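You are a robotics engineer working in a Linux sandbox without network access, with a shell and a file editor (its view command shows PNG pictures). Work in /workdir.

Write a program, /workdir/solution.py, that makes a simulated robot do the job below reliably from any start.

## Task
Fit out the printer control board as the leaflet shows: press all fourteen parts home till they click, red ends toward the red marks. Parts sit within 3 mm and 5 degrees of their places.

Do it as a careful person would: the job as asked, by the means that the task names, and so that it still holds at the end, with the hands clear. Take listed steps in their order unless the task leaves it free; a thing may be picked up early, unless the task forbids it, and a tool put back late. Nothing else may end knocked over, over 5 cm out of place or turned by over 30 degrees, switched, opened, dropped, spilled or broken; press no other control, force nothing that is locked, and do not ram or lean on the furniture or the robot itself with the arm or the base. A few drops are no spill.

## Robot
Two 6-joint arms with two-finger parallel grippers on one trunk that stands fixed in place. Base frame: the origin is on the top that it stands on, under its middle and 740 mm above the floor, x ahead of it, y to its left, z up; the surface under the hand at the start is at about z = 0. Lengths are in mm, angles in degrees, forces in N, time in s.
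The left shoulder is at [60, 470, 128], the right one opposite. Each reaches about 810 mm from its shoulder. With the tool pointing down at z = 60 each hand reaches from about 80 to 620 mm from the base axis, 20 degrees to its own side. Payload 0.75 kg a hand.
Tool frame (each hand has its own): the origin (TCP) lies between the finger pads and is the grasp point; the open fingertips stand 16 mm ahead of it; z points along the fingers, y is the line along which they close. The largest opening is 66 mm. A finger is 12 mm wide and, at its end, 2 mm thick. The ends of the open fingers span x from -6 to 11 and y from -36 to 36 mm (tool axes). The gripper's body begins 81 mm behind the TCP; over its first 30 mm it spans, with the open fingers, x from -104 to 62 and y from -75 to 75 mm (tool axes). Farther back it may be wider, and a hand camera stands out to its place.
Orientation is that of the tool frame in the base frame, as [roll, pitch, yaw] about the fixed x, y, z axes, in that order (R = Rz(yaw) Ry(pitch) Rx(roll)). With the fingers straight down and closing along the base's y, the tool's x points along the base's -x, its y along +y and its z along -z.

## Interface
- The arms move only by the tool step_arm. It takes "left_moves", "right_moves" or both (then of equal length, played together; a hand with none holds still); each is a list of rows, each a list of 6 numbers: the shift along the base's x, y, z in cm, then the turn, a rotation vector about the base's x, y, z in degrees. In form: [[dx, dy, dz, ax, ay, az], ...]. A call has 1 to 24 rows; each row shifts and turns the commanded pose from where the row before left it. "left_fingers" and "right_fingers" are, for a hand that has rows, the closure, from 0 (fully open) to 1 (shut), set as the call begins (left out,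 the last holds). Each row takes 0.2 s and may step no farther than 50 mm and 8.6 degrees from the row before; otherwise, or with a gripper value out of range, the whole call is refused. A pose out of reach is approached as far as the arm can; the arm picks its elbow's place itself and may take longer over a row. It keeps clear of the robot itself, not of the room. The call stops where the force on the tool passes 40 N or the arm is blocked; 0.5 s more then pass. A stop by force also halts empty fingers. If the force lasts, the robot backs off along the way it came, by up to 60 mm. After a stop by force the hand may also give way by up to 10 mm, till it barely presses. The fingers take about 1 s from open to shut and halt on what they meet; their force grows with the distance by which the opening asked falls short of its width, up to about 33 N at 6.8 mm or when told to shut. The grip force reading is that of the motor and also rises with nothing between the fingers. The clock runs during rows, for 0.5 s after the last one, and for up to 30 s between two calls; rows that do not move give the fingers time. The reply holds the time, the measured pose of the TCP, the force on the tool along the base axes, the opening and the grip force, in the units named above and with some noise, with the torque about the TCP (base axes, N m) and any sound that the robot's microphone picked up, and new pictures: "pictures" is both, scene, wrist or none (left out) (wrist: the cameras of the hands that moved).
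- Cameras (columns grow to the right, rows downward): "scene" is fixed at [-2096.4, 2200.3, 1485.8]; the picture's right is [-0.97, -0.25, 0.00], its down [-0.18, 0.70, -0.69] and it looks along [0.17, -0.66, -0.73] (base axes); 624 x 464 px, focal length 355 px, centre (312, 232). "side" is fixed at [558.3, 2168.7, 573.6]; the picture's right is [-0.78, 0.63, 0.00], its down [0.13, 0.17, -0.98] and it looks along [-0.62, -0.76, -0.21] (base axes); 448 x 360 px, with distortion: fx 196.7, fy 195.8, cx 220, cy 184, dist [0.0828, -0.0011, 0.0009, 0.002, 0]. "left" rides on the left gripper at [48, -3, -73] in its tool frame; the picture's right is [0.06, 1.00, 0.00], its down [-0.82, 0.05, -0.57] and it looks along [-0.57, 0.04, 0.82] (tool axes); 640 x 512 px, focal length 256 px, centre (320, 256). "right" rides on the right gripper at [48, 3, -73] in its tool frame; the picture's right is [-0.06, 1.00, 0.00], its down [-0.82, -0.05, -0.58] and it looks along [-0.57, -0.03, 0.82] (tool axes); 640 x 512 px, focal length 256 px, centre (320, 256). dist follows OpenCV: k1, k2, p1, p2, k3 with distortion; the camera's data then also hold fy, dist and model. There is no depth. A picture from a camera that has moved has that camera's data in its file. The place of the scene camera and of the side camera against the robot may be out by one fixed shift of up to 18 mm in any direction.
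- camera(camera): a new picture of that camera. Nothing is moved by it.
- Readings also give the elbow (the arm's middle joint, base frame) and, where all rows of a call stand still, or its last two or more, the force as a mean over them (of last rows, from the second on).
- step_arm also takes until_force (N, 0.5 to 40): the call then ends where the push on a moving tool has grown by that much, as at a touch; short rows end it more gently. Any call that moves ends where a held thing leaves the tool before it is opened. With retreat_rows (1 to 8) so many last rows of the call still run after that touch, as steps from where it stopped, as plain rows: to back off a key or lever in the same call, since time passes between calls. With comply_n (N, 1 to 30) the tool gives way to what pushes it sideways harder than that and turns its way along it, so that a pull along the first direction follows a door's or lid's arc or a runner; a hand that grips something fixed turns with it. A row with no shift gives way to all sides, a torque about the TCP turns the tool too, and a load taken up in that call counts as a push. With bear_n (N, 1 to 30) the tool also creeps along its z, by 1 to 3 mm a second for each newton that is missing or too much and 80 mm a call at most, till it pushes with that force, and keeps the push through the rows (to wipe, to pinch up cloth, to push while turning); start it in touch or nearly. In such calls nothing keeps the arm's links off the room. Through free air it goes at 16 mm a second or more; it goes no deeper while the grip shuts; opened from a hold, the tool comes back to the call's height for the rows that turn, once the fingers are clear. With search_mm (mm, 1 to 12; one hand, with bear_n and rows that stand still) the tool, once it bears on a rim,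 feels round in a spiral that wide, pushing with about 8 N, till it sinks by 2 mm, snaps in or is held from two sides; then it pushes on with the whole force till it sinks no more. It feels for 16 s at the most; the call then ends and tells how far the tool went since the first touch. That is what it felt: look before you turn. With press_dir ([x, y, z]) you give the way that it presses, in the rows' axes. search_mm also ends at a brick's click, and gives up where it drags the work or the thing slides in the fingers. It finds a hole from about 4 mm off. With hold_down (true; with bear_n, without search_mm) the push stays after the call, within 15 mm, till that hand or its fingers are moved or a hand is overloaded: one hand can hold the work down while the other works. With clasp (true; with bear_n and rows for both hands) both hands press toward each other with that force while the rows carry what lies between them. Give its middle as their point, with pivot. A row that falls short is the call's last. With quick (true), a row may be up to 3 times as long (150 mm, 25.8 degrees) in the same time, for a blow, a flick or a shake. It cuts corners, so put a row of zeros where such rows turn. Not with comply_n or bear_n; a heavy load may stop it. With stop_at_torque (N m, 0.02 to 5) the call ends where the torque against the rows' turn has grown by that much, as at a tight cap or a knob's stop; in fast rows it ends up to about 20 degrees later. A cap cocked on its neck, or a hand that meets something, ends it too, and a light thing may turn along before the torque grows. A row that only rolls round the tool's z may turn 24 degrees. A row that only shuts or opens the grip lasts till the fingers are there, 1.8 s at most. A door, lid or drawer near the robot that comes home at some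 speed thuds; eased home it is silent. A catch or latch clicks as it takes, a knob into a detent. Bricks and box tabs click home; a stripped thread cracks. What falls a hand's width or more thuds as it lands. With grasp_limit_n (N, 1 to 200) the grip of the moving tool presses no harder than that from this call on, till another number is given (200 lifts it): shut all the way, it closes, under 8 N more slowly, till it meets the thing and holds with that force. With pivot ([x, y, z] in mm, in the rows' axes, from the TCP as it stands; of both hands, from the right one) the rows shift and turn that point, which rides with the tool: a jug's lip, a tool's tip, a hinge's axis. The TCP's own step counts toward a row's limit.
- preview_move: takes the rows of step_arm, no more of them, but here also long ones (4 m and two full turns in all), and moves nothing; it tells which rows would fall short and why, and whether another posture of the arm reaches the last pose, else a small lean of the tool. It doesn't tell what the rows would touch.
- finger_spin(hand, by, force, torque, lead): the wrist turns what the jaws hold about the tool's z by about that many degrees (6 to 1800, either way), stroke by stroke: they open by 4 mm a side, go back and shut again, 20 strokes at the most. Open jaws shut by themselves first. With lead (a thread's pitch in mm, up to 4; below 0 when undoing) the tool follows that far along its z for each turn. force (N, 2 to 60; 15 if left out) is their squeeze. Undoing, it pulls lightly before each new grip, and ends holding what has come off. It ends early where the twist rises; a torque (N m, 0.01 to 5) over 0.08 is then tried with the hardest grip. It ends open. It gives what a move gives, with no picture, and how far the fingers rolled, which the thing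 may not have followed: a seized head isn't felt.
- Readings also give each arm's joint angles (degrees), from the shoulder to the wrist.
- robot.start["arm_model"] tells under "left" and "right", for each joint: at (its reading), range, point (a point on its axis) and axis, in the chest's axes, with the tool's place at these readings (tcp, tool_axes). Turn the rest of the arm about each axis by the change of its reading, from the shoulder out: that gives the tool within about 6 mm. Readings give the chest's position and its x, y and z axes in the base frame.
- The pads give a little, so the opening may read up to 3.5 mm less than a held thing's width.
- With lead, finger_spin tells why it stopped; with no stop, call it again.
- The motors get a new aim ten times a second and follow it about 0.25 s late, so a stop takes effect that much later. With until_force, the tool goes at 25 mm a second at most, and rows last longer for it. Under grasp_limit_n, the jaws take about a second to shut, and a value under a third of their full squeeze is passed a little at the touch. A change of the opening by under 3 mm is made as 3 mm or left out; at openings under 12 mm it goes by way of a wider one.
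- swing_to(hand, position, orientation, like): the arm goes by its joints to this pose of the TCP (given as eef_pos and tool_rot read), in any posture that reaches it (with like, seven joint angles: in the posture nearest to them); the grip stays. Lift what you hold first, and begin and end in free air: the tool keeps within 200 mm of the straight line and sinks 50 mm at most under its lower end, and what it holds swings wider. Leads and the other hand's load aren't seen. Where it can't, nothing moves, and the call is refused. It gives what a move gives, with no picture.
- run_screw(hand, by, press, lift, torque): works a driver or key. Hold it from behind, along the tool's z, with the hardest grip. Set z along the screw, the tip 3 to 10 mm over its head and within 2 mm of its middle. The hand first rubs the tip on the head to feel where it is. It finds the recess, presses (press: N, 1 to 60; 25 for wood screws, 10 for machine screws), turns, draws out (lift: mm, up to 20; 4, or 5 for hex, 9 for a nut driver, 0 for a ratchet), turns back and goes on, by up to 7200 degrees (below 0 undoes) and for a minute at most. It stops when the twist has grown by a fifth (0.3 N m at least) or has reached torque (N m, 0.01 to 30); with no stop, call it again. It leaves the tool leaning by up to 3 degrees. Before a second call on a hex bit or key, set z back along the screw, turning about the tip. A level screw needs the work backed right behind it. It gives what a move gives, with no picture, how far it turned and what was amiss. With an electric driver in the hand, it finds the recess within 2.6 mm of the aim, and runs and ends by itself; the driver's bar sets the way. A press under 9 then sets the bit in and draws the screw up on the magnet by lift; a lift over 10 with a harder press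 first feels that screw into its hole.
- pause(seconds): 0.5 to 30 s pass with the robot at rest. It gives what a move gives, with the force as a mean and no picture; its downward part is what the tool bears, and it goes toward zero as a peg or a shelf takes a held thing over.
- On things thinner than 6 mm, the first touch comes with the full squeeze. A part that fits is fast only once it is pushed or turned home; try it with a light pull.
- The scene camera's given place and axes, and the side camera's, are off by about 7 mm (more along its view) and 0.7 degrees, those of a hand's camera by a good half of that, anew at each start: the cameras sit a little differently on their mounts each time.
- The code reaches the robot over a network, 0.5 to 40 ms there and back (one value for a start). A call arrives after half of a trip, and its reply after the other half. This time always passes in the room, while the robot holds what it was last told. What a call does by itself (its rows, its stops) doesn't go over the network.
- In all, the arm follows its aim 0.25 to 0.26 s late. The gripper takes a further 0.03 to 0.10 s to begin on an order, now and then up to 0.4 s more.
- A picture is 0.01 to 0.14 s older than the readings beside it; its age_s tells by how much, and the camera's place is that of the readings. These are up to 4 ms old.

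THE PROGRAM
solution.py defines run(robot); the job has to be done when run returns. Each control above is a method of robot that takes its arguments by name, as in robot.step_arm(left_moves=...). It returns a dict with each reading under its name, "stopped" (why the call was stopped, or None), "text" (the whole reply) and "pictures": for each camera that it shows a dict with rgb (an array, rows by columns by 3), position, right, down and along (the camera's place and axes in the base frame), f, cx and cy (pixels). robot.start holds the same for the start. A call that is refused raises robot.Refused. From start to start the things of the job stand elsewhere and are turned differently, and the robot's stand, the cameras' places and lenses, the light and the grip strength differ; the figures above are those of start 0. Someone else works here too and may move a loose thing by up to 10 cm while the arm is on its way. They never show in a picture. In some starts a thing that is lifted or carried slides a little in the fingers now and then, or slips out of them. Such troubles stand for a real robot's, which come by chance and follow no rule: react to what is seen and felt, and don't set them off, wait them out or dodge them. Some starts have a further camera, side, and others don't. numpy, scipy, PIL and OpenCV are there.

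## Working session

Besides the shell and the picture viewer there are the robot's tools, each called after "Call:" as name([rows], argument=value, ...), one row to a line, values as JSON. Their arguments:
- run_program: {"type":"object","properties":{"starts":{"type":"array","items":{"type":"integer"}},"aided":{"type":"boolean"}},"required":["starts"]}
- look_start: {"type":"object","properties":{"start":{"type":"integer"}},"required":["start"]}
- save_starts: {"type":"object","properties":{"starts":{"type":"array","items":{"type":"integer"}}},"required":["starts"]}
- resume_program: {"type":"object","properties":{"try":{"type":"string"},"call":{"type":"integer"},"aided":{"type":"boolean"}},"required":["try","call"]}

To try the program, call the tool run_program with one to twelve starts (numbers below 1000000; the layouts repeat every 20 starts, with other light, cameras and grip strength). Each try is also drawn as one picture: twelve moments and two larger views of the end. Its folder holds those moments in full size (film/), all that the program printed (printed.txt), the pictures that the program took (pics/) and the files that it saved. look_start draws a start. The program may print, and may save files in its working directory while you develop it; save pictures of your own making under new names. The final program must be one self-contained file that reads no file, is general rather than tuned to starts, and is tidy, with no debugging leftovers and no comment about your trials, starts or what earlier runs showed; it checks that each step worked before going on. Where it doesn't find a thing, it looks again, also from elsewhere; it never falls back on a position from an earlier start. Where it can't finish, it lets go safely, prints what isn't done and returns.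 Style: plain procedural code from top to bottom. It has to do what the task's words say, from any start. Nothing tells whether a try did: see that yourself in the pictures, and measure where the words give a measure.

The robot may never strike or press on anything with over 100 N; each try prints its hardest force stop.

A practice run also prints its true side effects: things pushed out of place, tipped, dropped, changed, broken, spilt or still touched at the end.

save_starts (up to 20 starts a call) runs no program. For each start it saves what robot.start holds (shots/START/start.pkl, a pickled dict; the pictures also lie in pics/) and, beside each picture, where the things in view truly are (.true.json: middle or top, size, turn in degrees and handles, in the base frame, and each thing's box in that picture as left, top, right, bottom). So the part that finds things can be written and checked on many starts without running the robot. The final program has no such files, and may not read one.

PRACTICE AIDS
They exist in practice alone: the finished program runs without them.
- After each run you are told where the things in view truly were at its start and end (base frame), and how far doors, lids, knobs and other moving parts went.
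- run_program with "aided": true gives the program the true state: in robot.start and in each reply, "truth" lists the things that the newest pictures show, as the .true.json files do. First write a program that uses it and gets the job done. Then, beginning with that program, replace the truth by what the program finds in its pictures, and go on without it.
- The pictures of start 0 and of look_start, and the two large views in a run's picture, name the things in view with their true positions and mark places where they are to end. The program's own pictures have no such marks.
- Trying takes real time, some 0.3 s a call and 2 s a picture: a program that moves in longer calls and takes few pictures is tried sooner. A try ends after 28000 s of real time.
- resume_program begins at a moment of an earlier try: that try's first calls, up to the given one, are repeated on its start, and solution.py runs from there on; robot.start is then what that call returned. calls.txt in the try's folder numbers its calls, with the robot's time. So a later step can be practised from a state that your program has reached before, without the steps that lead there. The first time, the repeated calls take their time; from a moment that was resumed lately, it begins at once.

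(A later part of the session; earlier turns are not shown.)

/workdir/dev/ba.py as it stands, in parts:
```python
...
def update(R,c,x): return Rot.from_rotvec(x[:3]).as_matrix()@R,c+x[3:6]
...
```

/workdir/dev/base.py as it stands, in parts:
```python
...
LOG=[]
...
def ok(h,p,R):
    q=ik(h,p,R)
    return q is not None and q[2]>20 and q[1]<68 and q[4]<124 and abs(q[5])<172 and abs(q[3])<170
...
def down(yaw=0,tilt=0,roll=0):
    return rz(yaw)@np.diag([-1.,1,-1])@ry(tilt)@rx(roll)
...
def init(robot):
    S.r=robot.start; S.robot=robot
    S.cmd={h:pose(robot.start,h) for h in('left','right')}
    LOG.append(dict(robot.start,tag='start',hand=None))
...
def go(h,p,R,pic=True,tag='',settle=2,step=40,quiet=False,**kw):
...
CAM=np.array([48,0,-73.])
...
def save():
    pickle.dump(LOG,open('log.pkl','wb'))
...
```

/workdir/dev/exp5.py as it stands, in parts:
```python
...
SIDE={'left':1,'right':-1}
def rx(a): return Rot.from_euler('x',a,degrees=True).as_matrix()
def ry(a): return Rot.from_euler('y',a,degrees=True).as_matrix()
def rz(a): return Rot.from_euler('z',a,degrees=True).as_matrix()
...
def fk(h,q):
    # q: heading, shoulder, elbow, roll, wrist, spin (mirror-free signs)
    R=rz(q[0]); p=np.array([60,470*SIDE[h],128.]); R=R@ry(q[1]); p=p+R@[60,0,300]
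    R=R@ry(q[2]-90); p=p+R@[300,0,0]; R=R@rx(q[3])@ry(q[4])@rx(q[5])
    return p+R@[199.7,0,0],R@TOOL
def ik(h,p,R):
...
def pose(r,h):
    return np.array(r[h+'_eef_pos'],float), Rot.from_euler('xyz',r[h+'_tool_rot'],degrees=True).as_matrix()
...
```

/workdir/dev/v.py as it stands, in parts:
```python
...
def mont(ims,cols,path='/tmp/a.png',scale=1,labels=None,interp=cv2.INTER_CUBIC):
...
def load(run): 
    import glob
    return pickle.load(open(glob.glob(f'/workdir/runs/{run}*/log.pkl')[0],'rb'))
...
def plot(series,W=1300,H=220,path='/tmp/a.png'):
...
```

View /tmp/a.png

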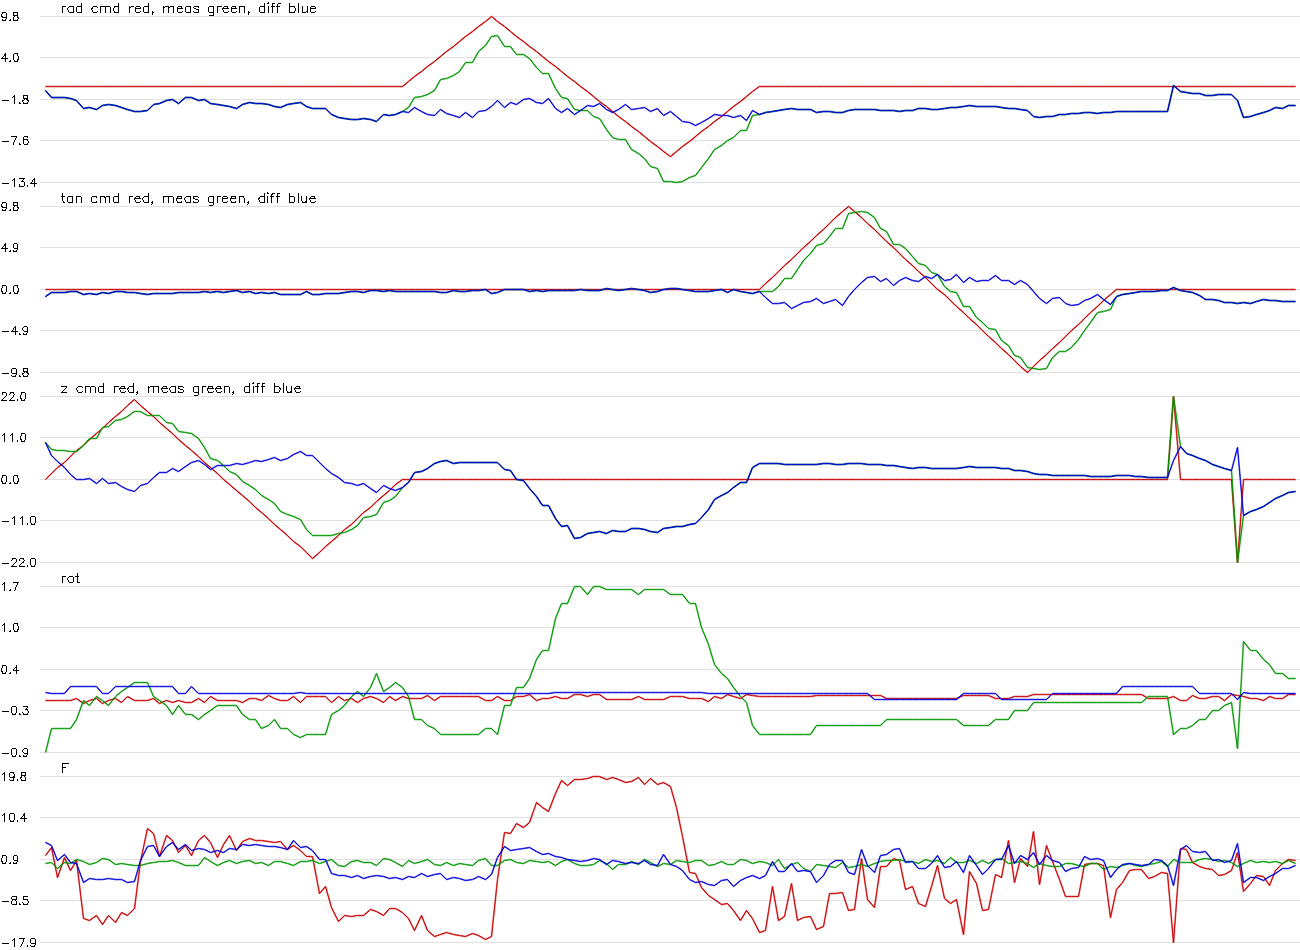

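```bash
cd /workdir; cat > dev/vis.py <<'EOF'
import cv2
import numpy as np
from scipy.spatial import ConvexHull
from scipy.spatial.transform import Rotation

inv = np.linalg.inv
norm = np.linalg.norm


def frame(p=(0, 0, 0), turn=(0, 0, 0)):
    """Pose from a shift and a rotation vector in degrees."""
    T = np.eye(4)
    T[:3, :3] = Rotation.from_rotvec(np.array(turn, float), degrees=True).as_matrix()
    T[:3, 3] = p
    return T


def twist(T):
    """Shift and rotation vector of a pose, as six numbers."""
    return np.r_[T[:3, 3], Rotation.from_matrix(T[:3, :3]).as_rotvec(degrees=True)]


def apply(T, points):
    return np.asarray(points, float) @ T[:3, :3].T + T[:3, 3]


def hull(points, colour):
    """A convex solid: its corners, its face planes and its colour."""
    points = np.array(points, float)
    planes = np.unique(ConvexHull(points).equations.round(4) + 0.0, axis=0)
    return points, planes, np.array(colour, float)


def box(x, y, sx, sy, z0, z1, colour):
    return hull([(x + a * sx / 2, y + b * sy / 2, z) for a in (-1, 1) for b in (-1, 1) for z in (z0, z1)], colour)


def drum(x, y, diameter, z0, z1, colour, sides=16):
    angles = np.arange(sides) * 2 * np.pi / sides
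    return hull([(x + diameter / 2 * np.cos(a), y + diameter / 2 * np.sin(a), z) for a in angles for z in (z0, z1)], colour)


def shell(x, y, sx, sy, wall, z0, z1, colour):
    return ([box(x + a * (sx - wall) / 2, y, wall, sy, z0, z1, colour) for a in (-1, 1)]
            + [box(x, y + a * (sy - wall) / 2, sx - 2 * wall, wall, z0, z1, colour) for a in (-1, 1)])


def render(bodies, lens, window, scale, up):
    """Draws (solids, pose in the camera) pairs. Gives inverse depth, face number, and each face's body and colour."""
    f, cx, cy = lens
    u0, v0, u1, v1 = window
    xs = (((np.arange(round((u1 - u0) * scale)) + 0.5) / scale + u0 - cx) / f).astype('f')
    ys = (((np.arange(round((v1 - v0) * scale)) + 0.5) / scale + v0 - cy) / f).astype('f')
    near = np.zeros((len(ys), len(xs)), 'f')
    face = np.zeros(near.shape, np.int32)
    owners, colours = [-1], [np.zeros((1, 3))]
    for index, (solids, T) in enumerate(bodies):
        for points, planes, colour in solids:
            q = points @ T[:3, :3].T + T[:3, 3]
            if q[:, 2].max() < 1:
                continue
            q = q[:, :2] / np.maximum(q[:, 2:], 1e-3)
            i0, i1 = np.searchsorted(xs, (q[:, 0].min(), q[:, 0].max()))
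            j0, j1 = np.searchsorted(ys, (q[:, 1].min(), q[:, 1].max()))
            if i0 == i1 or j0 == j1:
                continue
            n = planes[:, :3] @ T[:3, :3].T
            d = planes[:, 3] - n @ T[:3, 3] + 1e-7
            front = d > 0
            if not front.any():
                continue
            k = (-n / d[:, None]).astype('f')
            w = (k[:, :1] * xs[i0:i1])[:, None, :] + (k[:, 1:2] * ys[j0:j1] + k[:, 2:])[:, :, None]
            entry = w[front].min(0)
            hit = (entry > w[~front].max(0)) & (entry > near[j0:j1, i0:i1])
            near[j0:j1, i0:i1][hit] = entry[hit]
            face[j0:j1, i0:i1][hit] = len(owners) + w[:, hit][front].argmin(0)
            owners += [index] * int(front.sum())
            colours.append(np.outer(0.62 + 0.38 * np.clip(n[front] @ up, -0.4, 1), colour))
    return near, face, np.array(owners), np.vstack(colours).astype('f')


def project(lens, points):
    return points[..., :2] / np.maximum(points[..., 2:], 1e-3) * lens[0] + lens[1:]


def window_of(shot, solids, T, margin):
    uv = project(shot['lens'], apply(T, np.vstack([s[0] for s in solids])))
    size = shot['rgb'].shape[1::-1]
    return (*np.clip(uv.min(0) - margin, 0, size).astype(int), *np.clip(uv.max(0) + margin + 1, 0, size).astype(int))


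def fill_in(image, known, sigma):
    """The image with its unknown pixels filled from the known ones around them."""
    known = known.astype('f')[..., None]
    total, weight = image * known, known + 0
    for s, share in ((sigma, 1e-2), (4 * sigma, 1e-4)):
        total = total + share * cv2.GaussianBlur(image * known, (0, 0), s)
        weight = weight + share * cv2.GaussianBlur(known, (0, 0), s)[..., None]
    return total / (weight + 1e-9)


def grow(mask, by):
    return cv2.dilate(mask.astype('u1'), cv2.getStructuringElement(cv2.MORPH_ELLIPSE, (2 * by + 1,) * 2)) > 0


def sample(image, uv):
    return cv2.remap(image, uv.astype('f'), None, cv2.INTER_LINEAR, borderMode=cv2.BORDER_REPLICATE)


def match_edges(shot, solids, T, others, reach, scale, own_colours=False):
    """Finds the edges of the drawn body in the picture, each along its normal."""
    window = u0, v0, u1, v1 = window_of(shot, solids, T, reach + 6)
    if min(u1 - u0, v1 - v0) < 12:
        return None
    near, face, owners, colours = render([(solids, T)] + others, shot['lens'], window, scale, shot['up'])
    real = shot['rgb'][v0:v1, u0:u1]
    size = (u1 - u0, v1 - v0)
    small = cv2.resize(face, size, interpolation=cv2.INTER_NEAREST_EXACT)
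    hidden = shot['hidden'][v0:v1, u0:u1]
    if own_colours:
        clean = (cv2.morphologyEx(small.astype('f'), cv2.MORPH_GRADIENT, np.ones((3, 3))) == 0) & ~hidden
        count = np.bincount(small[clean], minlength=len(colours))[:, None]
        total = np.stack([np.bincount(small[clean], real[clean][:, c], len(colours)) for c in range(3)], 1)
        colours = ((total + 3 * colours) / (count + 3)).astype('f')
    drawn = cv2.resize(colours[face], size, interpolation=cv2.INTER_AREA)
    cover = cv2.resize((face > 0).astype('f'), size, interpolation=cv2.INTER_AREA)
    if cover.min() < 1:
        drawn += (1 - cover[..., None]) * fill_in(real, ~grow((cover > 0) | hidden, min(reach, 3)), 2)
    drawn = cv2.GaussianBlur(drawn, (0, 0), 0.7)
    gx, gy = cv2.Sobel(drawn, -1, 1, 0) / 8, cv2.Sobel(drawn, -1, 0, 1) / 8
    xx, xy, yy = (gx * gx).sum(2), (gx * gy).sum(2), (gy * gy).sum(2)
    strength = np.sqrt(xx + yy)
    angle = 0.5 * np.arctan2(2 * xy, xx - yy)
    nearest = cv2.resize(cv2.dilate(near, np.ones((2 * scale + 1,) * 2)), size, interpolation=cv2.INTER_NEAREST_EXACT)
    own = cv2.resize(cv2.dilate(near * (owners[face] == 0), np.ones((2 * scale + 1,) * 2)), size, interpolation=cv2.INTER_NEAREST_EXACT)
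    usable = (strength > 5) & (own > 0) & (own == nearest) & ~grow(hidden, 2)
    usable[:3] = usable[-3:] = usable[:, :3] = usable[:, -3:] = False
    v, u = np.nonzero(usable)
    if len(u) < 20:
        return None
    uv, n = np.c_[u, v].astype('f'), np.c_[np.cos(angle[v, u]), np.sin(angle[v, u])]
    ridge = np.flatnonzero(strength[v, u] >= sample(strength, np.stack([uv + n, uv - n], 1)).max(1))
    ridge = ridge[::len(ridge) // 1500 + 1]
    if len(ridge) < 12:
        return None
    u, v, uv, n = u[ridge], v[ridge], uv[ridge], n[ridge]
    along = np.c_[-n[:, 1], n[:, 0]]

    def slopes(image, half):
        line = uv[:, None] + np.arange(-half, half + 0.1, 0.5)[None, :, None] * n[:, None]
        profile = sum(sample(image, line + k * along[:, None]) for k in (-1, 0, 1)) / 3
        return profile[:, 2:] - profile[:, :-2], profile.mean((1, 2))

    wanted, level = slopes(drawn, 2.5)
    seen, light = slopes(real, 2.5 + reach)
    seen = np.lib.stride_tricks.sliding_window_view(seen, wanted.shape[1], axis=1)
    energy = (wanted ** 2).sum((1, 2))[:, None] + 1e-3
    floor = energy * (0.3 * (light + 20) / (level + 20))[:, None] ** 2
    fit = np.einsum('nkcs,nsc->nk', seen, wanted) / np.sqrt(energy * ((seen ** 2).sum((2, 3)) + floor + 150))
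    shifts = np.arange(-reach, reach + 0.1, 0.5)
    k = (fit * np.exp(-0.3 * (shifts / reach) ** 2))[:, 1:-1].argmax(1) + 1
    a, b, c = (fit[np.arange(len(k)), k + j] for j in (-1, 0, 1))
    offset = shifts[k] + 0.5 * np.clip(0.5 * (a - c) / np.minimum(a - 2 * b + c, -1e-6), -1, 1)
    weight = np.clip((b - 0.35) / 0.45, 0, 1) ** 2
    rays = np.c_[(uv + [u0 + 0.5, v0 + 0.5] - shot['lens'][1:]) / shot['lens'][0], np.ones(len(uv))]
    pull = np.c_[n, -(n * rays[:, :2]).sum(1)] * (shot['lens'][0] * own[v, u])[:, None] @ T[:3, :3]
    points = apply(inv(T), rays / own[v, u][:, None])
    return dict(J=np.c_[pull, np.radians(np.cross(points, pull))], offset=offset, weight=weight, points=points,
                uv=uv + [u0 + 0.5, v0 + 0.5], drawn=drawn, window=window)


def fit_pose(shot, solids, T, spread, reaches, others=(), scale=1, own_colours=False, prior=None):
    """Refines a body's pose in the camera. Gives the pose, the share of its edges that fit, and the information matrix."""
    prior = T if prior is None else prior
    stiff = np.diag(1 / np.array(spread, float) ** 2) if np.ndim(spread) == 1 else inv(spread)
    for reach in reaches:
        m = match_edges(shot, solids, T, list(others), reach, scale, own_colours and reach <= 3)
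        if m is None:
            return prior, 0.0, np.zeros((6, 6))
        x, back = np.zeros(6), twist(inv(T) @ prior)
        for tolerance in np.array([1, 0.7, 0.5, 0.35, 0.25, 0.25]) * reach + 0.2:
            w = 0.3 * m['weight'] / (1 + ((m['offset'] - m['J'] @ x) / tolerance) ** 2) ** 2
            information = m['J'].T @ (m['J'] * w[:, None])
            x = np.linalg.solve(information + stiff, m['J'].T @ (w * m['offset']) + stiff @ back)
        T = T @ frame(x[:3], x[3:])
    return T, float(np.mean(m['weight'] * (abs(m['offset'] - m['J'] @ x) < 0.8))), information


def contrast(image, known, sigma):
    """Log colour less its local mean, and zero where unknown."""
    log, known = np.log(image + 25), known.astype('f')[..., None]
    mean = cv2.GaussianBlur(log * known, (0, 0), sigma) / (cv2.GaussianBlur(known, (0, 0), sigma)[..., None] + 1e-4)
    return cv2.GaussianBlur((log - mean) * known, (0, 0), 0.8)


def search_pose(shot, solids, T, ground):
    """Rough pose of a large body: the shift, turn and distance at which its drawing best matches the picture."""
    height, width = shot['hidden'].shape
    size = (width // 4, height // 4)
    real = contrast(cv2.resize(shot['rgb'], size, interpolation=cv2.INTER_AREA), cv2.resize(shot['hidden'].astype('f'), size) < 0.01, 5)
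    real = cv2.copyMakeBorder(real, 16, 16, 16, 16, cv2.BORDER_CONSTANT)
    found = []
    for turn in (-6, -3, 0, 3, 6):
        for lift in (-20, 0, 20):
            guess = T @ frame((0, 0, lift), (0, 0, turn))
            near, face, owners, colours = render([(solids, guess), (ground, guess)], shot['lens'], (0, 0, width, height), 0.25, shot['up'])
            drawn = contrast(colours[face], face > 0, 5)
            match = cv2.matchTemplate(real, drawn, cv2.TM_CCORR) / (norm(drawn) + 1e-6)
            _, score, _, at = cv2.minMaxLoc(match)
            own = owners[face] == 0
            if own.any():
                v, u = np.nonzero(own[::2, ::2])
                uv = np.c_[u, v] * 8.0 + 2
                rays = [np.c_[(uv + s - shot['lens'][1:]) / shot['lens'][0], np.ones(len(u))] for s in (4 * (np.array(at) - 16), 0)]
                turned = np.eye(4)
                turned[:3, :3] = Rotation.align_vectors(*[r / norm(r, axis=1)[:, None] for r in rays])[0].as_matrix()
                found.append((score, turned @ guess))
    return [guess for score, guess in sorted(found, key=lambda g: -g[0])]
EOF
cat > dev/models.py <<'EOF'
from vis import *
BLACK, SOCKET, RED, YELLOW, GREEN = (35, 34, 34), (75, 72, 70), (230, 60, 50), (240, 205, 45), (85, 205, 100)
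STEEL, PRINT, WOOD, MAT = (190, 180, 165), (215, 205, 185), (205, 175, 115), (80, 100, 130)
BOARD = [box(-4.8, 0, 134, 229.6, -12, -9, WOOD), box(0, 0, 124, 208, -1.6, 0, PRINT),
         box(-42, -35, 18, 4, 0, 0.1, RED), box(-2, -56, 18, 4, 0, 0.1, RED),
         box(-38, 80, 14, 26, 0, 0.1, YELLOW), box(-4, 80, 14, 26, 0, 0.1, RED),
         box(-38, 80, 6.8, 20.4, 0, 8.5, SOCKET), box(-4, 80, 6.8, 20.4, 0, 8.5, SOCKET),
         box(-56, -8, 5.6, 33.4, 0, 8.4, SOCKET), box(-28, -8, 5.6, 33.4, 0, 8.4, SOCKET),
         box(-13.4, -26, 5.6, 41.1, 0, 8.4, SOCKET), box(9.4, -26, 5.6, 41.1, 0, 8.4, SOCKET),
         box(-42, -52, 12, 12, 0, 7, STEEL), drum(-42, -52, 5, 7, 20, STEEL, 8)]
for y in (75, 37, -1, -39):
    BOARD += [box(18, y, 4, 14, 0, 0.1, RED), drum(34, y, 5, 0, 6, SOCKET, 8)]
    BOARD += [box(34, y + side, 23.3, 5.6, 0, 8.4, SOCKET) for side in (-6.35, 6.35)]
BOARD += [box(x, y, 15.2, 9.6, 0, 10, SOCKET) for x in (-10, -42) for y in (36, 48)]
for x in (40, 2, -36):
    BOARD += shell(x, -84, 11.4, 19.4, 2.4, 0, 10, GREEN)
GROUND = [box(0, 30, 220, 330, -16, -15, MAT)]
EOF
cat > dev/dv.py <<'EOF'
import sys,glob,json; sys.path.insert(0,'/workdir/dev')
from v import *; from models import *; import base
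np.set_printoptions(suppress=True,precision=2,linewidth=170)
def camT(p):
    T=np.eye(4); T[:3,:3]=Rotation.from_matrix(np.array([p['right'],p['down'],p['along']]).T).as_matrix(); T[:3,3]=p['position']; return T
def mkshot(p,hidden=None):
    C=camT(p); return dict(rgb=p['rgb'].astype('f'),lens=np.array([p['f'],p['cx'],p['cy']]),up=C[2,:3],hidden=np.zeros(p['rgb'].shape[:2],bool) if hidden is None else hidden,C=C)
def loadpics(run):
    out=[]
    for f in sorted(glob.glob(f'/workdir/runs/{run}*/pics/*_[lr][ei]*.json')):
        if 'true' in f: continue
        p=json.load(open(f)); p={k:np.array(v) if isinstance(v,list) else v for k,v in p.items()}; p['rgb']=cv2.imread(f[:-4]+'png')[:,:,::-1].copy(); p['h']='left' if 'left' in f else 'right'; p['n']=int(f.split('/')[-1].split('_')[0]); out.append(p)
    return out
def fmask(ims):
    m=np.percentile(np.array(ims).max(3),85,axis=0)<85
    return grow(cv2.morphologyEx(m.astype('u1'),cv2.MORPH_OPEN,np.ones((5,5))),4)
def overlay(shot,bodies,window=None,s=2,col=(0,255,255)):
    H,W=shot['rgb'].shape[:2]; u0,v0,u1,v1=window=window or (0,0,W,H)
    near,face,ow,co=render(bodies,shot['lens'],window,s,shot['up'])
    im=cv2.resize(shot['rgb'][v0:v1,u0:u1],face.shape[::-1],interpolation=cv2.INTER_CUBIC).clip(0,255)
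    e=np.zeros(face.shape,bool); c=co[face]
    e[:,1:]|=abs(c[:,1:]-c[:,:-1]).sum(2)>12; e[1:]|=abs(c[1:]-c[:-1]).sum(2)>12
    im[e]=.35*im[e]+.65*np.array(col); return im.astype('u1')
EOF
cat > /tmp/t.py <<'EOF'
from dv import *
import time
out={}
for run in sys.argv[1:]:
  P=loadpics(run); res=[]
  for h in('left','right'):
    Q=[p for p in P if p['h']==h]
    if len(Q)<10: continue
    m=fmask([p['rgb'] for p in Q[:30]]) if run!='006' else fmask([p['rgb'] for p in loadpics('005_start0') if p['h']==h][:30])
    for p in Q:
        s=mkshot(p,m); t=time.time(); best=(None,0)
        for k,g in enumerate(search_pose(s,BOARD,inv(s['C'])@frame((350,40,15)),GROUND)[:4]):
            o=fit_pose(s,BOARD,g,[30,30,30,8,8,8],(12,8,5,3,2),[(GROUND,g)])
            if o[1]>best[1]: best=o
            if best[1]>.5: break
        res.append(dict(h=h,n=p['n'],C=s['C'],T=best[0],score=best[1],k=k,info=best[2]))
    print(run,h,' '.join(f"{r['score']:.2f}/{r['k']}" for r in res if r['h']==h),time.time()-t,flush=True)
  pickle.dump(res,open(f'/tmp/k_{run}.pkl','wb'))
EOF
export PYTHONPATH=dev OMP_NUM_THREADS=1 OPENBLAS_NUM_THREADS=1; time (python3 /tmp/t.py 005_start0 & python3 /tmp/t.py 005_start3 006; wait)
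```

```text
Traceback (most recent call last):
Traceback (most recent call last):
  File "/tmp/t.py", line 1, in <module>
    from dv import *
  File "/workdir/dev/dv.py", line 2, in <module>
    from v import *; from models import *; import base
    ^^^^^^^^^^^^^^^
  File "/workdir/dev/v.py", line 1, in <module>
    import cv2,numpy as np,pickle
ModuleNotFoundError: No module named 'cv2'
  File "/tmp/t.py", line 1, in <module>
    from dv import *
  File "/workdir/dev/dv.py", line 2, in <module>
    from v import *; from models import *; import base
    ^^^^^^^^^^^^^^^
  File "/workdir/dev/v.py", line 1, in <module>
    import cv2,numpy as np,pickle
ModuleNotFoundError: No module named 'cv2'

real	0m0.067s
user	0m0.075s
sys	0m0.008s
```

```bash
cd /workdir; echo $PYTHONPATH; cat > py <<'EOF'
#!/bin/bash
export PYTHONPATH=/workdir/dev:$PYTHONPATH OMP_NUM_THREADS=1 OPENBLAS_NUM_THREADS=1
exec python3 "$@"
EOF
chmod +x py; time (./py /tmp/t.py 005_start0 & ./py /tmp/t.py 005_start3 006; wait)
```

```text
005_start3 left 0.67/0 0.76/0 0.70/0 0.70/0 0.75/0 0.69/0 0.75/0 0.78/0 0.70/0 0.68/0 0.71/0 0.77/0 0.79/0 0.80/0 0.75/0 0.72/0 0.84/0 0.75/0 0.69/0 0.69/0 0.72/0 0.81/0 0.74/0 0.81/0 0.77/0 0.77/0 0.78/0 0.72/0 0.76/0 0.66/0 0.74/0 0.56/0 0.56/0 0.58/0 0.55/0 0.54/0 0.56/0 0.54/0 0.56/0 0.57/0 0.55/0 0.53/0 0.55/0 0.55/0 0.52/0 0.55/0 0.53/0 0.51/2 0.53/0 0.53/0 0.52/0 0.56/0 0.56/0 0.57/0 0.56/0 0.57/0 0.53/0 0.59/0 0.54/0 0.52/0 0.54/0 0.55/0 0.55/0 0.57/0 0.57/0 0.55/0 0.57/0 0.55/0 0.3466060161590576
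005_start3 right 0.64/0 0.74/0 0.53/0 0.76/0 0.72/0 0.70/0 0.70/0 0.79/0 0.67/0 0.81/0 0.74/0 0.69/0 0.68/0 0.81/0 0.78/0 0.69/0 0.80/0 0.65/0 0.68/0 0.70/0 0.55/0 0.76/0 0.76/0 0.75/0 0.69/0 0.68/0 0.76/0 0.74/0 0.78/0 0.70/0 0.74/0 0.69/0 0.31273341178894043
005_start0 left 0.79/0 0.77/0 0.73/0 0.62/0 0.69/0 0.74/0 0.63/0 0.73/0 0.62/0 0.57/0 0.65/1 0.68/0 0.75/0 0.73/0 0.77/0 0.73/0 0.82/0 0.73/0 0.57/0 0.66/0 0.70/0 0.79/0 0.74/0 0.77/0 0.72/0 0.73/0 0.80/0 0.66/0 0.71/1 0.58/0 0.66/0 0.52/0 0.52/0 0.54/0 0.52/0 0.52/0 0.51/0 0.51/0 0.50/3 0.48/3 0.29/3 0.28/3 0.29/3 0.55/1 0.54/1 0.48/3 0.44/3 0.30/3 0.27/3 0.27/3 0.50/1 0.54/1 0.47/3 0.51/1 0.52/0 0.53/0 0.53/0 0.52/0 0.51/0 0.53/0 0.52/0 0.47/3 0.50/0 0.51/1 0.52/0 0.51/0 0.52/0 0.52/0 0.3122565746307373
005_start0 right 0.72/2 0.75/0 0.59/0 0.81/0 0.77/0 0.77/0 0.75/0 0.84/0 0.67/0 0.70/0 0.69/0 0.76/0 0.73/0 0.80/0 0.81/0 0.77/0 0.85/0 0.71/0 0.67/0 0.73/0 0.69/0 0.84/0 0.80/0 0.77/0 0.75/0 0.75/0 0.82/0 0.82/0 0.82/0 0.77/0 0.80/0 0.71/1 0.44263291358947754
006 right 0.72/2 0.68/1 0.70/1 0.69/1 0.70/1 0.70/1 0.69/1 0.71/1 0.68/1 0.70/1 0.71/1 0.69/1 0.71/1 0.71/1 0.69/1 0.68/1 0.69/1 0.70/1 0.71/1 0.68/1 0.71/1 0.69/1 0.70/1 0.68/1 0.70/1 0.67/1 0.72/0 0.72/0 0.70/1 0.70/1 0.70/1 0.71/1 0.70/1 0.72/1 0.70/1 0.72/1 0.71/1 0.70/1 0.71/1 0.72/1 0.69/1 0.68/1 0.69/1 0.69/1 0.70/1 0.71/1 0.47383999824523926
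real	0m54.113s
user	1m34.662s
sys	0m0.521s
```

```bash
cd /workdir; cat > dev/kin.py <<'EOF'
from dv import *
from scipy.optimize import least_squares
def FK(h,q):
    T=np.eye(4); T[:3,3],T[:3,:3]=base.fk(h,q); return T
d0=pickle.load(open('/workdir/shots/0/start.pkl','rb'))
def toolT(r,h):
    T=np.eye(4); T[:3,3],T[:3,:3]=base.pose(r,h); return T
MOUNT={h:inv(toolT(d0,h))@camT(d0['pictures'][h]) for h in('left','right')}
def links(h,q):
    R=base.rz(q[0]); p=np.array([60,470*base.SIDE[h],128.]); o=[p];ax=[R[:,2]]
    o.append(p);ax.append(R[:,1]); R=R@base.ry(q[1]); p=p+R@[60,0,300]; o.append(p);ax.append(R[:,1]); R=R@base.ry(q[2]-90); p=p+R@[300,0,0]
    o.append(p);ax.append(R[:,0]);R=R@base.rx(q[3]);o.append(p);ax.append(R[:,1]);R=R@base.ry(q[4]);o.append(p);ax.append(R[:,0]);R=R@base.rx(q[5])
    return np.array(o),np.array(ax),R
def grav(h,q):
    o,ax,R=links(h,q); M=[(1,.8,(o[1]+o[2])/2),(2,.75,(o[2]+o[3])/2+ax[3]*30),(5,.85,o[4]+R[:,0]*90)]
    return np.array([sum(m*np.cross(c-o[k],[0,0,-9.81e-3])@ax[k] for j,m,c in M if j>=k) for k in range(6)])
def data(run):
    D=pickle.load(open(f'/tmp/k_{run}.pkl','rb'))
    for d in D:
        T=d['C']@inv(MOUNT[d['h']]); d['q']=base.ik(d['h'],T[:3,3],T[:3,:3]); d['g']=grav(d['h'],d['q'])
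    return D
if __name__=='__main__':
  print({h:twist(MOUNT[h]) for h in MOUNT}); print([twist(inv(toolT(d,'left'))@camT(d['pictures']['left'])) for d in [pickle.load(open(f'/workdir/shots/{k}/start.pkl','rb')) for k in (1,2,3)]])
  for run in('005_start0','005_start3'):
    D=data(run); D=[d for h in MOUNT for d in [e for e in D if e['h']==h][1:31] if d['score']>.5]
    for mode in(0,1,2):
        def pred(x,d):
            y=x[4:].reshape(2,-1)[int(d['h']=='right')]; dq=y[:6]+(y[12:18]*d['g'] if mode else 0)+(y[18:24]*np.tanh(d['g']/.05) if mode>1 else 0)
            return FK(d['h'],d['q']+dq),MOUNT[d['h']]@frame(y[6:9],y[9:12])
        def errs(x):
            B=frame(x[:3],(0,0,x[3])); E=[]
            for d in D: T,M=pred(x,d); E.append(twist(inv(T)@B@inv(d['T'])@inv(M)))
            return np.array(E)
        x=least_squares(lambda x:np.r_[(errs(x)*[1,1,1,3,3,3]).ravel(),x[4:]*.1],np.r_[350,40,15,0,np.zeros(48)],loss='soft_l1').x
        E=errs(x); print(run,mode,'board',x[:4],'rms',E.std(0)); 
        if mode: 
            for y in x[4:].reshape(2,-1): print('   off',y[:6],'cam',y[6:12],'sag',y[12:18],'play',y[18:24])
EOF
./py dev/kin.py
```

```text
{'left': array([ 48.33,  -2.87, -73.  , -28.19, -26.45,  83.7 ]), 'right': array([ 48.1 ,   3.33, -72.4 , -26.97, -28.57,  90.32])}
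[array([ 48.58,  -3.24, -72.88, -28.03, -26.47,  83.62]), array([ 47.53,  -1.84, -71.82, -27.96, -26.47,  83.62]), array([ 46.71,  -2.96, -72.8 , -28.15, -26.46,  83.64])]
005_start0 0 board [340.77  46.14  18.35  -0.57] rms [0.54 0.47 0.51 0.2  0.19 0.08]
005_start0 1 board [341.54  45.74  16.16  -0.58] rms [0.5  0.48 0.49 0.19 0.18 0.08]
   off [-1.86  1.   -0.6   3.6  -0.49 -0.87] cam [-0.85 -0.95 15.23  0.48  0.23 -0.63] sag [ 0.   -0.05  0.07  0.16  0.27 -0.  ] play [ 0. -0. -0. -0. -0.  0.]
   off [ 0.33  0.65  0.37 -2.11  2.56 -5.63] cam [-3.12  1.67 -1.47  0.22 -0.94  1.14] sag [ 0.   -0.03 -0.24  0.43  0.39  0.  ] play [0. 0. 0. 0. 0. 0.]
005_start0 2 board [341.52  45.75  16.18  -0.58] rms [0.5  0.48 0.49 0.19 0.18 0.08]
   off [-1.87  0.5  -0.3   3.6  -0.49 -0.86] cam [-0.85 -0.95 15.23  0.48  0.23 -0.64] sag [-0.   -0.05  0.06  0.25  0.39  0.  ] play [ 0.    0.5  -0.3  -0.01 -0.02  0.  ]
   off [ 0.34  0.32  0.2  -2.11  2.56 -5.59] cam [-3.14  1.69 -1.47  0.21 -0.92  1.11] sag [-0.   -0.03 -0.25  0.73  0.2   0.  ] play [ 0.    0.32  0.2  -0.05  0.03  0.  ]
005_start3 0 board [342.85  47.19  18.14  -0.19] rms [0.5  0.6  0.78 0.28 0.21 0.12]
005_start3 1 board [342.66  47.13  17.04  -0.2 ] rms [0.5  0.59 0.77 0.28 0.21 0.11]
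   off [-0.49 -0.3  -0.43  0.8  -0.05  0.96] cam [-0.31 -3.46  4.55 -0.25  0.12 -0.16] sag [-0.   -0.01  0.21  0.57  0.45 -0.  ] play [-0. -0. -0.  0.  0. -0.]
   off [-0.56 -0.06 -0.62  1.2   1.6  -0.31] cam [ 0.18 -0.4  -7.75  0.84 -1.33  0.95] sag [-0.    0.03  0.17  0.15  0.08  0.  ] play [0. 0. 0. 0. 0. 0.]
005_start3 2 board [342.65  47.13  17.03  -0.2 ] rms [0.5  0.59 0.77 0.27 0.21 0.11]
   off [-0.49 -0.15 -0.21  0.8  -0.05  1.  ] cam [-0.36 -3.46  4.54 -0.24  0.14 -0.19] sag [-0.   -0.01  0.21  0.36  0.52 -0.  ] play [-0.   -0.15 -0.21  0.03 -0.01  0.  ]
   off [-0.56 -0.03 -0.34  1.2   1.6  -0.3 ] cam [ 0.17 -0.41 -7.76  0.85 -1.32  0.95] sag [ 0.    0.03  0.19 -0.08  0.35  0.  ] play [-0.   -0.03 -0.34  0.04 -0.04  0.  ]
```

```bash
cd /workdir; cat > /tmp/t.py <<'EOF'
from kin import *
S=[]
for run,h,sl in(('006','right',slice(1,None)),('005_start3','left',slice(31,None))):
    D=[d for d in data(run) if d['h']==h][sl]
    B=D[0]['C']@D[0]['T']; s=base.SIDE[h]
    rad=np.r_[290,-s*400,0.]; rad/=norm(rad); A=np.array([rad,np.cross([0,0,1],rad),[0,0,1]])
    E=[];M=[]
    for d in D:
        Tt=B@inv(d['T'])@inv(MOUNT[h]); Tr=d['C']@inv(MOUNT[h])
        E.append(np.r_[A@(Tt[:3,3]-Tr[:3,3]),A@Rotation.from_matrix(Tt[:3,:3]@Tr[:3,:3].T).as_rotvec(degrees=True)]); M.append(A@Tr[:3,3])
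    E=np.array(E);M=np.array(M)
    S+=[('read pos r,t,z',(M-M[0]).T),('true-read',E[:,:3].T),('rot',E[:,3:].T)]
plot(S,H=140,W=1000)
EOF
./py /tmp/t.py
```

```text
(no output)
```

View /tmp/a.png

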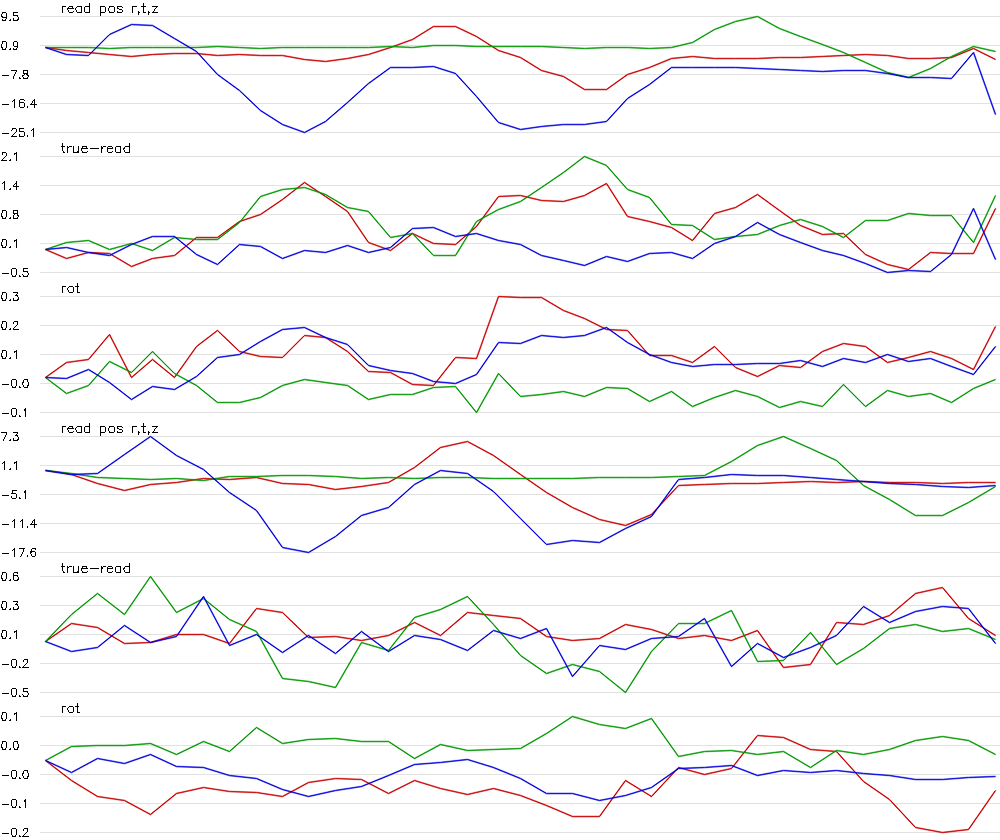

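```bash
cd /workdir
cat dev/base.py > solution.py; cat >> solution.py <<'EOF'
OFF={'left':np.array([-1.86,1.1,-.8,3.6,-.5,-.87]),'right':np.array([.33,.7,-.2,-2.1,2.56,-5.6])}
def tgo(h,p,R,**kw):
    q=ik(h,p,R)
    if q is None: return print('skip')
    return go(h,*fk(h,q-OFF[h]),quiet=True,**kw)
def run(robot):
  init(robot)
  try:
    for h in SIDE:
        go(h,[420,200*SIDE[h],330],down(0,-70),pic=False,quiet=True)
    for f in(0,.25,.5,.75,.9,1):
        r=robot.step_arm(left_moves=[[0]*6]*6,right_moves=[[0]*6]*6,left_fingers=f,right_fingers=f,pictures='wrist'); r.update(tag='fing',hand='both'); LOG.append(r)
    for f,yaw,tl in((1,0,0),(0,0,0),(0,90,0),(.6,90,0),(.6,45,0),(.6,-45,0),(.6,-90,0)):
        tgo('right',[300,-40,170],down(yaw,tl),tag='pose',right_fingers=f,pic=False,settle=5)
        tgo('left',[300,75,190],down(-90,-50),tag='grip',left_fingers=0)
    tgo('left',[300,250,200],down(0),pic=False)
    tgo('right',[300,-200,200],down(0),pic=False,right_fingers=0)
    for h,nm,P in(('right','proc',(260,-212,8)),('right','termL',(238,-166,9)),('right','term',(428,-181,14)),('right','fuseR',(323,-194,4)),('right','disp',(126,-37,8)),('right','knob',(222,1,10)),('left','fuseY',(187,56,5)),('left','drv',(242,254,14)),('left','relay',(410,279,17)),('left','relayL',(443,115,10))):
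        if nm=='fuseY': tgo('right',[300,-200,200],down(0),pic=False)
        P=np.array(P,float); head=np.degrees(np.arctan2(P[1]-470*SIDE[h],P[0]-60))
        for yaw,tilt,up,dist in((-160,-22,28,115),(-90,-30,28,95),(-30,-35,28,90),(30,-35,28,90),(90,-30,28,95),(150,-22,28,115),(0,5,28,115)):
            R=down(head+yaw,tilt); a=np.radians(34.8+up); d=R@[-np.sin(a),0,np.cos(a)]; a=np.radians(34.8); dd=R@[-np.sin(a),0,np.cos(a)]
            a=np.radians(34.8+0*up); d=R@[-np.sin(np.radians(34.8+0)),0,np.cos(np.radians(34.8))]
            d=R@[-np.sin(np.radians(34.8-up)),0,np.cos(np.radians(34.8-up))] if False else R@[-np.sin(np.radians(34.8+up)),0,np.cos(np.radians(34.8+up))]
            d=Rot.from_rotvec(R[:,1]*up,degrees=True).apply(dd)
            if d[2]>dd[2]: d=Rot.from_rotvec(-R[:,1]*up,degrees=True).apply(dd)
            p=P-dist*d-R@CAM
            if p[2]<58: p=p-d*(58-p[2])/-d[2]
            if p[0]>470 or np.hypot(*(p+R@CAM)[:2])<150 or np.hypot(*p[:2])<120 or not ok(h,p,R): continue
            tgo(h,p+[0,0,30],R,pic=False,settle=0); tgo(h,p,R,tag=nm)
  finally: save()
EOF
./py -c "
import sys; sys.path.insert(0,'.')
from solution import *
R=down(0,-30); dd=R@[-np.sin(.607),0,np.cos(.607)]; print(dd,R@CAM,R[:,2])
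for s in(1,-1): print(Rot.from_rotvec(s*R[:,1]*28,degrees=True).apply(dd))"
```

```text
[ 0.9046675   0.         -0.42611819] [-78.06921938   0.          39.21985448] [ 0.5        0.        -0.8660254]
[ 0.59872362  0.         -0.8009557 ]
[0.99882437 0.         0.04847563]
```

Call:
run_program(starts=[0])

```text
start 0: the program ran to its end; ended at 354 s after 157 calls; force stops 0; side effects: none; picture: runs/007_start0/film.png
truly, at the start (base frame, mm): stepper driver middle [431.0, 158.0, 14.0], turned -162.0 degrees; stepper driver middle [467.0, -51.0, 14.0], turned -103.0 degrees; red fuse middle [323.0, -194.0, 4.0], turned -13.0 degrees; plug-in relay middle [410.0, 279.0, 17.0], turned -4.0 degrees; plug-in relay middle [443.0, 115.0, 10.0], turned -60.0 degrees; terminal block middle [428.0, -181.0, 14.0], turned -18.0 degrees; processor module middle [260.0, -212.0, 8.0], turned -70.0 degrees; scrap tray middle [350.0, 383.0, 13.0], turned -90.0 degrees; leaflet middle [602.0, 40.0, 133.0], turned -90.0 degrees; worn gear middle [405.0, 538.0, 9.0], turned -90.0 degrees; leaflet middle [619.0, 568.0, 133.0], turned -90.0 degrees
truly, at the end (base frame, mm): stepper driver middle [238.0, 130.0, 14.0], turned -127.0 degrees; stepper driver middle [431.0, 158.0, 14.0], turned -162.0 degrees; red fuse middle [323.0, -194.0, 4.0], turned -13.0 degrees; plug-in relay middle [410.0, 279.0, 17.0], turned -4.0 degrees; plug-in relay middle [443.0, 115.0, 10.0], turned -60.0 degrees; terminal block middle [238.0, -166.0, 11.0], turned -90.0 degrees; terminal block middle [428.0, -181.0, 14.0], turned -18.0 degrees; processor module middle [260.0, -212.0, 8.0], turned -70.0 degrees; menu knob middle [222.0, 1.0, 10.0], turned 46.0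 degrees; leaflet middle [602.0, 40.0, 133.0], turned -90.0 degrees; scrap tray middle [350.0, 383.0, 13.0], turned -90.0 degrees; new gear middle [215.0, 452.0, 9.0], turned -90.0 degrees; worn gear middle [405.0, 538.0, 9.0], turned -90.0 degrees
```

```bash
cd /workdir; ./py -c "
from dv import *
L=load('007')
print([(i,r['tag']) for i,r in enumerate(L) if r['pictures'] and r['tag']])
F=[r for r in L if r['tag']=='fing']; print([(r['left_finger_gap'],r['right_finger_gap']) for r in F])
g=lambda im:(255*(im/255.)**.6).astype('u1')
mont([g(F[k]['pictures']['right']['rgb']) for k in(0,2,5)]+[g(pic(r)['rgb']) for r in L if r['tag']=='grip'][:6],3,scale=.75)
"
```

```text
[(0, 'start'), (3, 'fing'), (4, 'fing'), (5, 'fing'), (6, 'fing'), (7, 'fing'), (8, 'fing'), (10, 'grip'), (12, 'grip'), (14, 'grip'), (16, 'grip'), (18, 'grip'), (20, 'grip'), (22, 'grip'), (26, 'proc'), (28, 'proc'), (30, 'proc'), (32, 'proc'), (34, 'proc'), (36, 'proc'), (38, 'proc'), (40, 'termL'), (42, 'termL'), (44, 'termL'), (46, 'termL'), (48, 'termL'), (50, 'termL'), (52, 'termL'), (54, 'term'), (56, 'term'), (58, 'term'), (60, 'term'), (62, 'term'), (64, 'term'), (66, 'term'), (68, 'fuseR'), (70, 'fuseR'), (72, 'fuseR'), (74, 'fuseR'), (76, 'fuseR'), (78, 'fuseR'), (80, 'fuseR'), (82, 'disp'), (84, 'disp'), (86, 'disp'), (88, 'knob'), (90, 'knob'), (92, 'knob'), (94, 'knob'), (96, 'knob'), (98, 'knob'), (100, 'knob'), (103, 'fuseY'), (105, 'fuseY'), (107, 'fuseY'), (109, 'fuseY'), (111, 'fuseY'), (113, 'fuseY'), (115, 'drv'), (117, 'drv'), (119, 'drv'), (121, 'drv'), (123, 'drv'), (125, 'drv'), (127, 'drv'), (129, 'relay'), (131, 'relay'), (133, 'relay'), (135, 'relay'), (137, 'relay'), (139, 'relay'), (141, 'relay'), (143, 'relayL'), (145, 'relayL'), (147, 'relayL'), (149, 'relayL'), (151, 'relayL'),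 (153, 'relayL')]
[(66.0, 66.0), (50.2, 50.2), (33.0, 33.0), (17.2, 17.2), (5.9, 5.9), (0.0, 0.0)]
```

View /tmp/a.png

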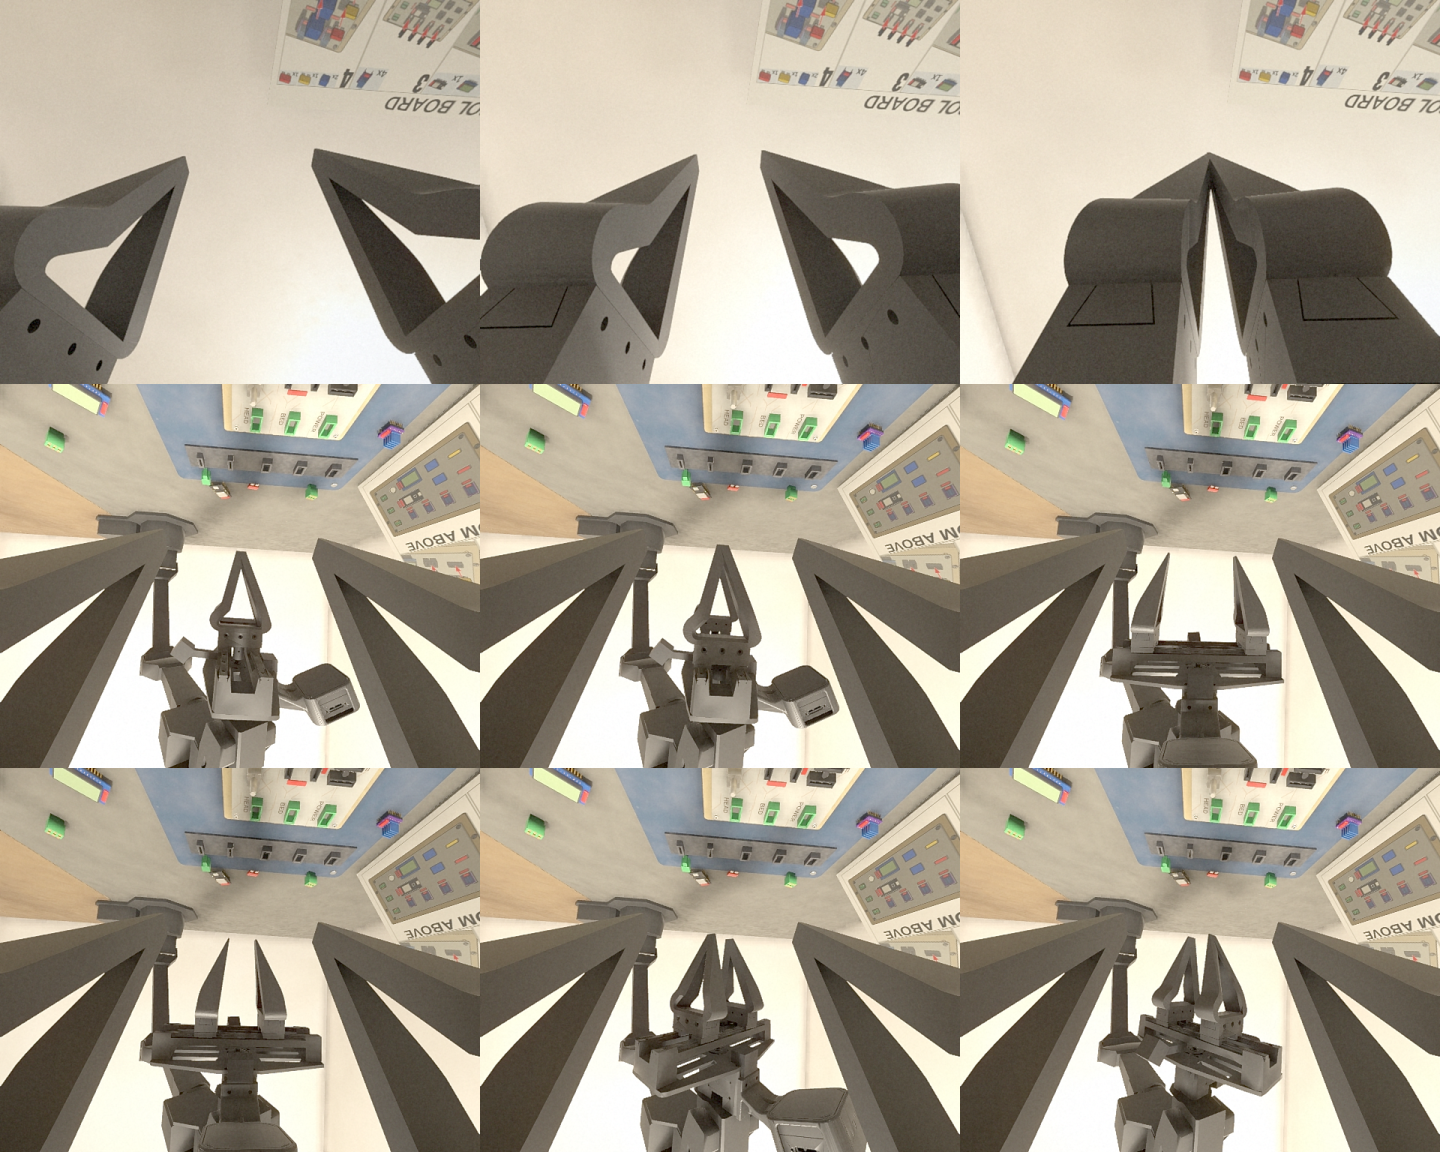

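```bash
cd /workdir; cat >> dev/kin.py <<'EOF'
CAL={'left':([-1.86,1.,-.6,3.6,-.49,-.87],[-.85,-.95,15.23,.48,.23,-.63],[0,-.05,.07,.16,.27,0]),'right':([.33,.65,.37,-2.11,2.56,-5.63],[-3.12,1.67,-1.47,.22,-.94,1.14],[0,-.03,-.24,.43,.39,0])}
def true_tool(r,h):
    q=base.ik(h,*base.pose(r,h)); return FK(h,q+CAL[h][0]+CAL[h][2]*grav(h,q))
def true_mount(h): return MOUNT[h]@frame(CAL[h][1][:3],CAL[h][1][3:])
def rect(rgb,Tcb,ax,a,b,val,s=8,lens=(256.2,320,256)):
    # plane in body frame: horizontal axis ax[0] over a, vertical axis ax[1] over b, other = val
    A,Bv=np.meshgrid(np.arange(a[0],a[1],1/s),np.arange(b[0],b[1],1/s)); P=np.full(A.shape+(3,),float(val)); P[...,ax[0]]=A; P[...,ax[1]]=Bv
    uv=project(np.array(lens),apply(Tcb,P))-.5
    im=cv2.remap(rgb,uv.astype('f'),None,cv2.INTER_CUBIC); im=(255*(im/255.)**.6).astype('u1').copy()
    for t in range(int(np.ceil(a[0]/10))*10,int(a[1]),10): x=int((t-a[0])*s); cv2.line(im,(x,0),(x,im.shape[0]),(0,160,255),1); cv2.putText(im,str(t),(x+2,12),0,.4,(255,0,0))
    for t in range(int(np.ceil(b[0]/10))*10,int(b[1]),10): y=int((t-b[0])*s); cv2.line(im,(0,y),(im.shape[1],y),(0,160,255),1); cv2.putText(im,str(t),(2,y-2),0,.4,(255,0,0))
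    return im
EOF
./py -c "
from kin import *
L=load('007'); G=[r for r in L if r['tag']=='grip']; ims=[]
print(twist(true_mount('left')),twist(true_mount('right')))
for k,ax,val in((0,(0,2),0),(1,(0,2),33),(2,(1,2),0),(6,(1,2),0)):
    r=G[k]; T=inv(true_tool(r,'left')@true_mount('left'))@true_tool(r,'right'); print(r['right_finger_gap'],inv(T)[:3,3])
    ims.append(rect(pic(r)['rgb'],T,ax,(-30,30) if k!=2 else (-5,55),(-75,25),val,6))
mont(ims,4)
"
```

```text
[ 40.3   -3.23 -60.   -27.78 -26.03  83.11] [ 47.77   0.18 -74.56 -26.43 -28.92  91.74]
0.0 [  6.51 191.96 -19.98]
66.0 [  5.68 191.74 -18.64]
66.0 [-192.03    6.02  -16.72]
26.1 [191.89  -4.82 -21.58]
```

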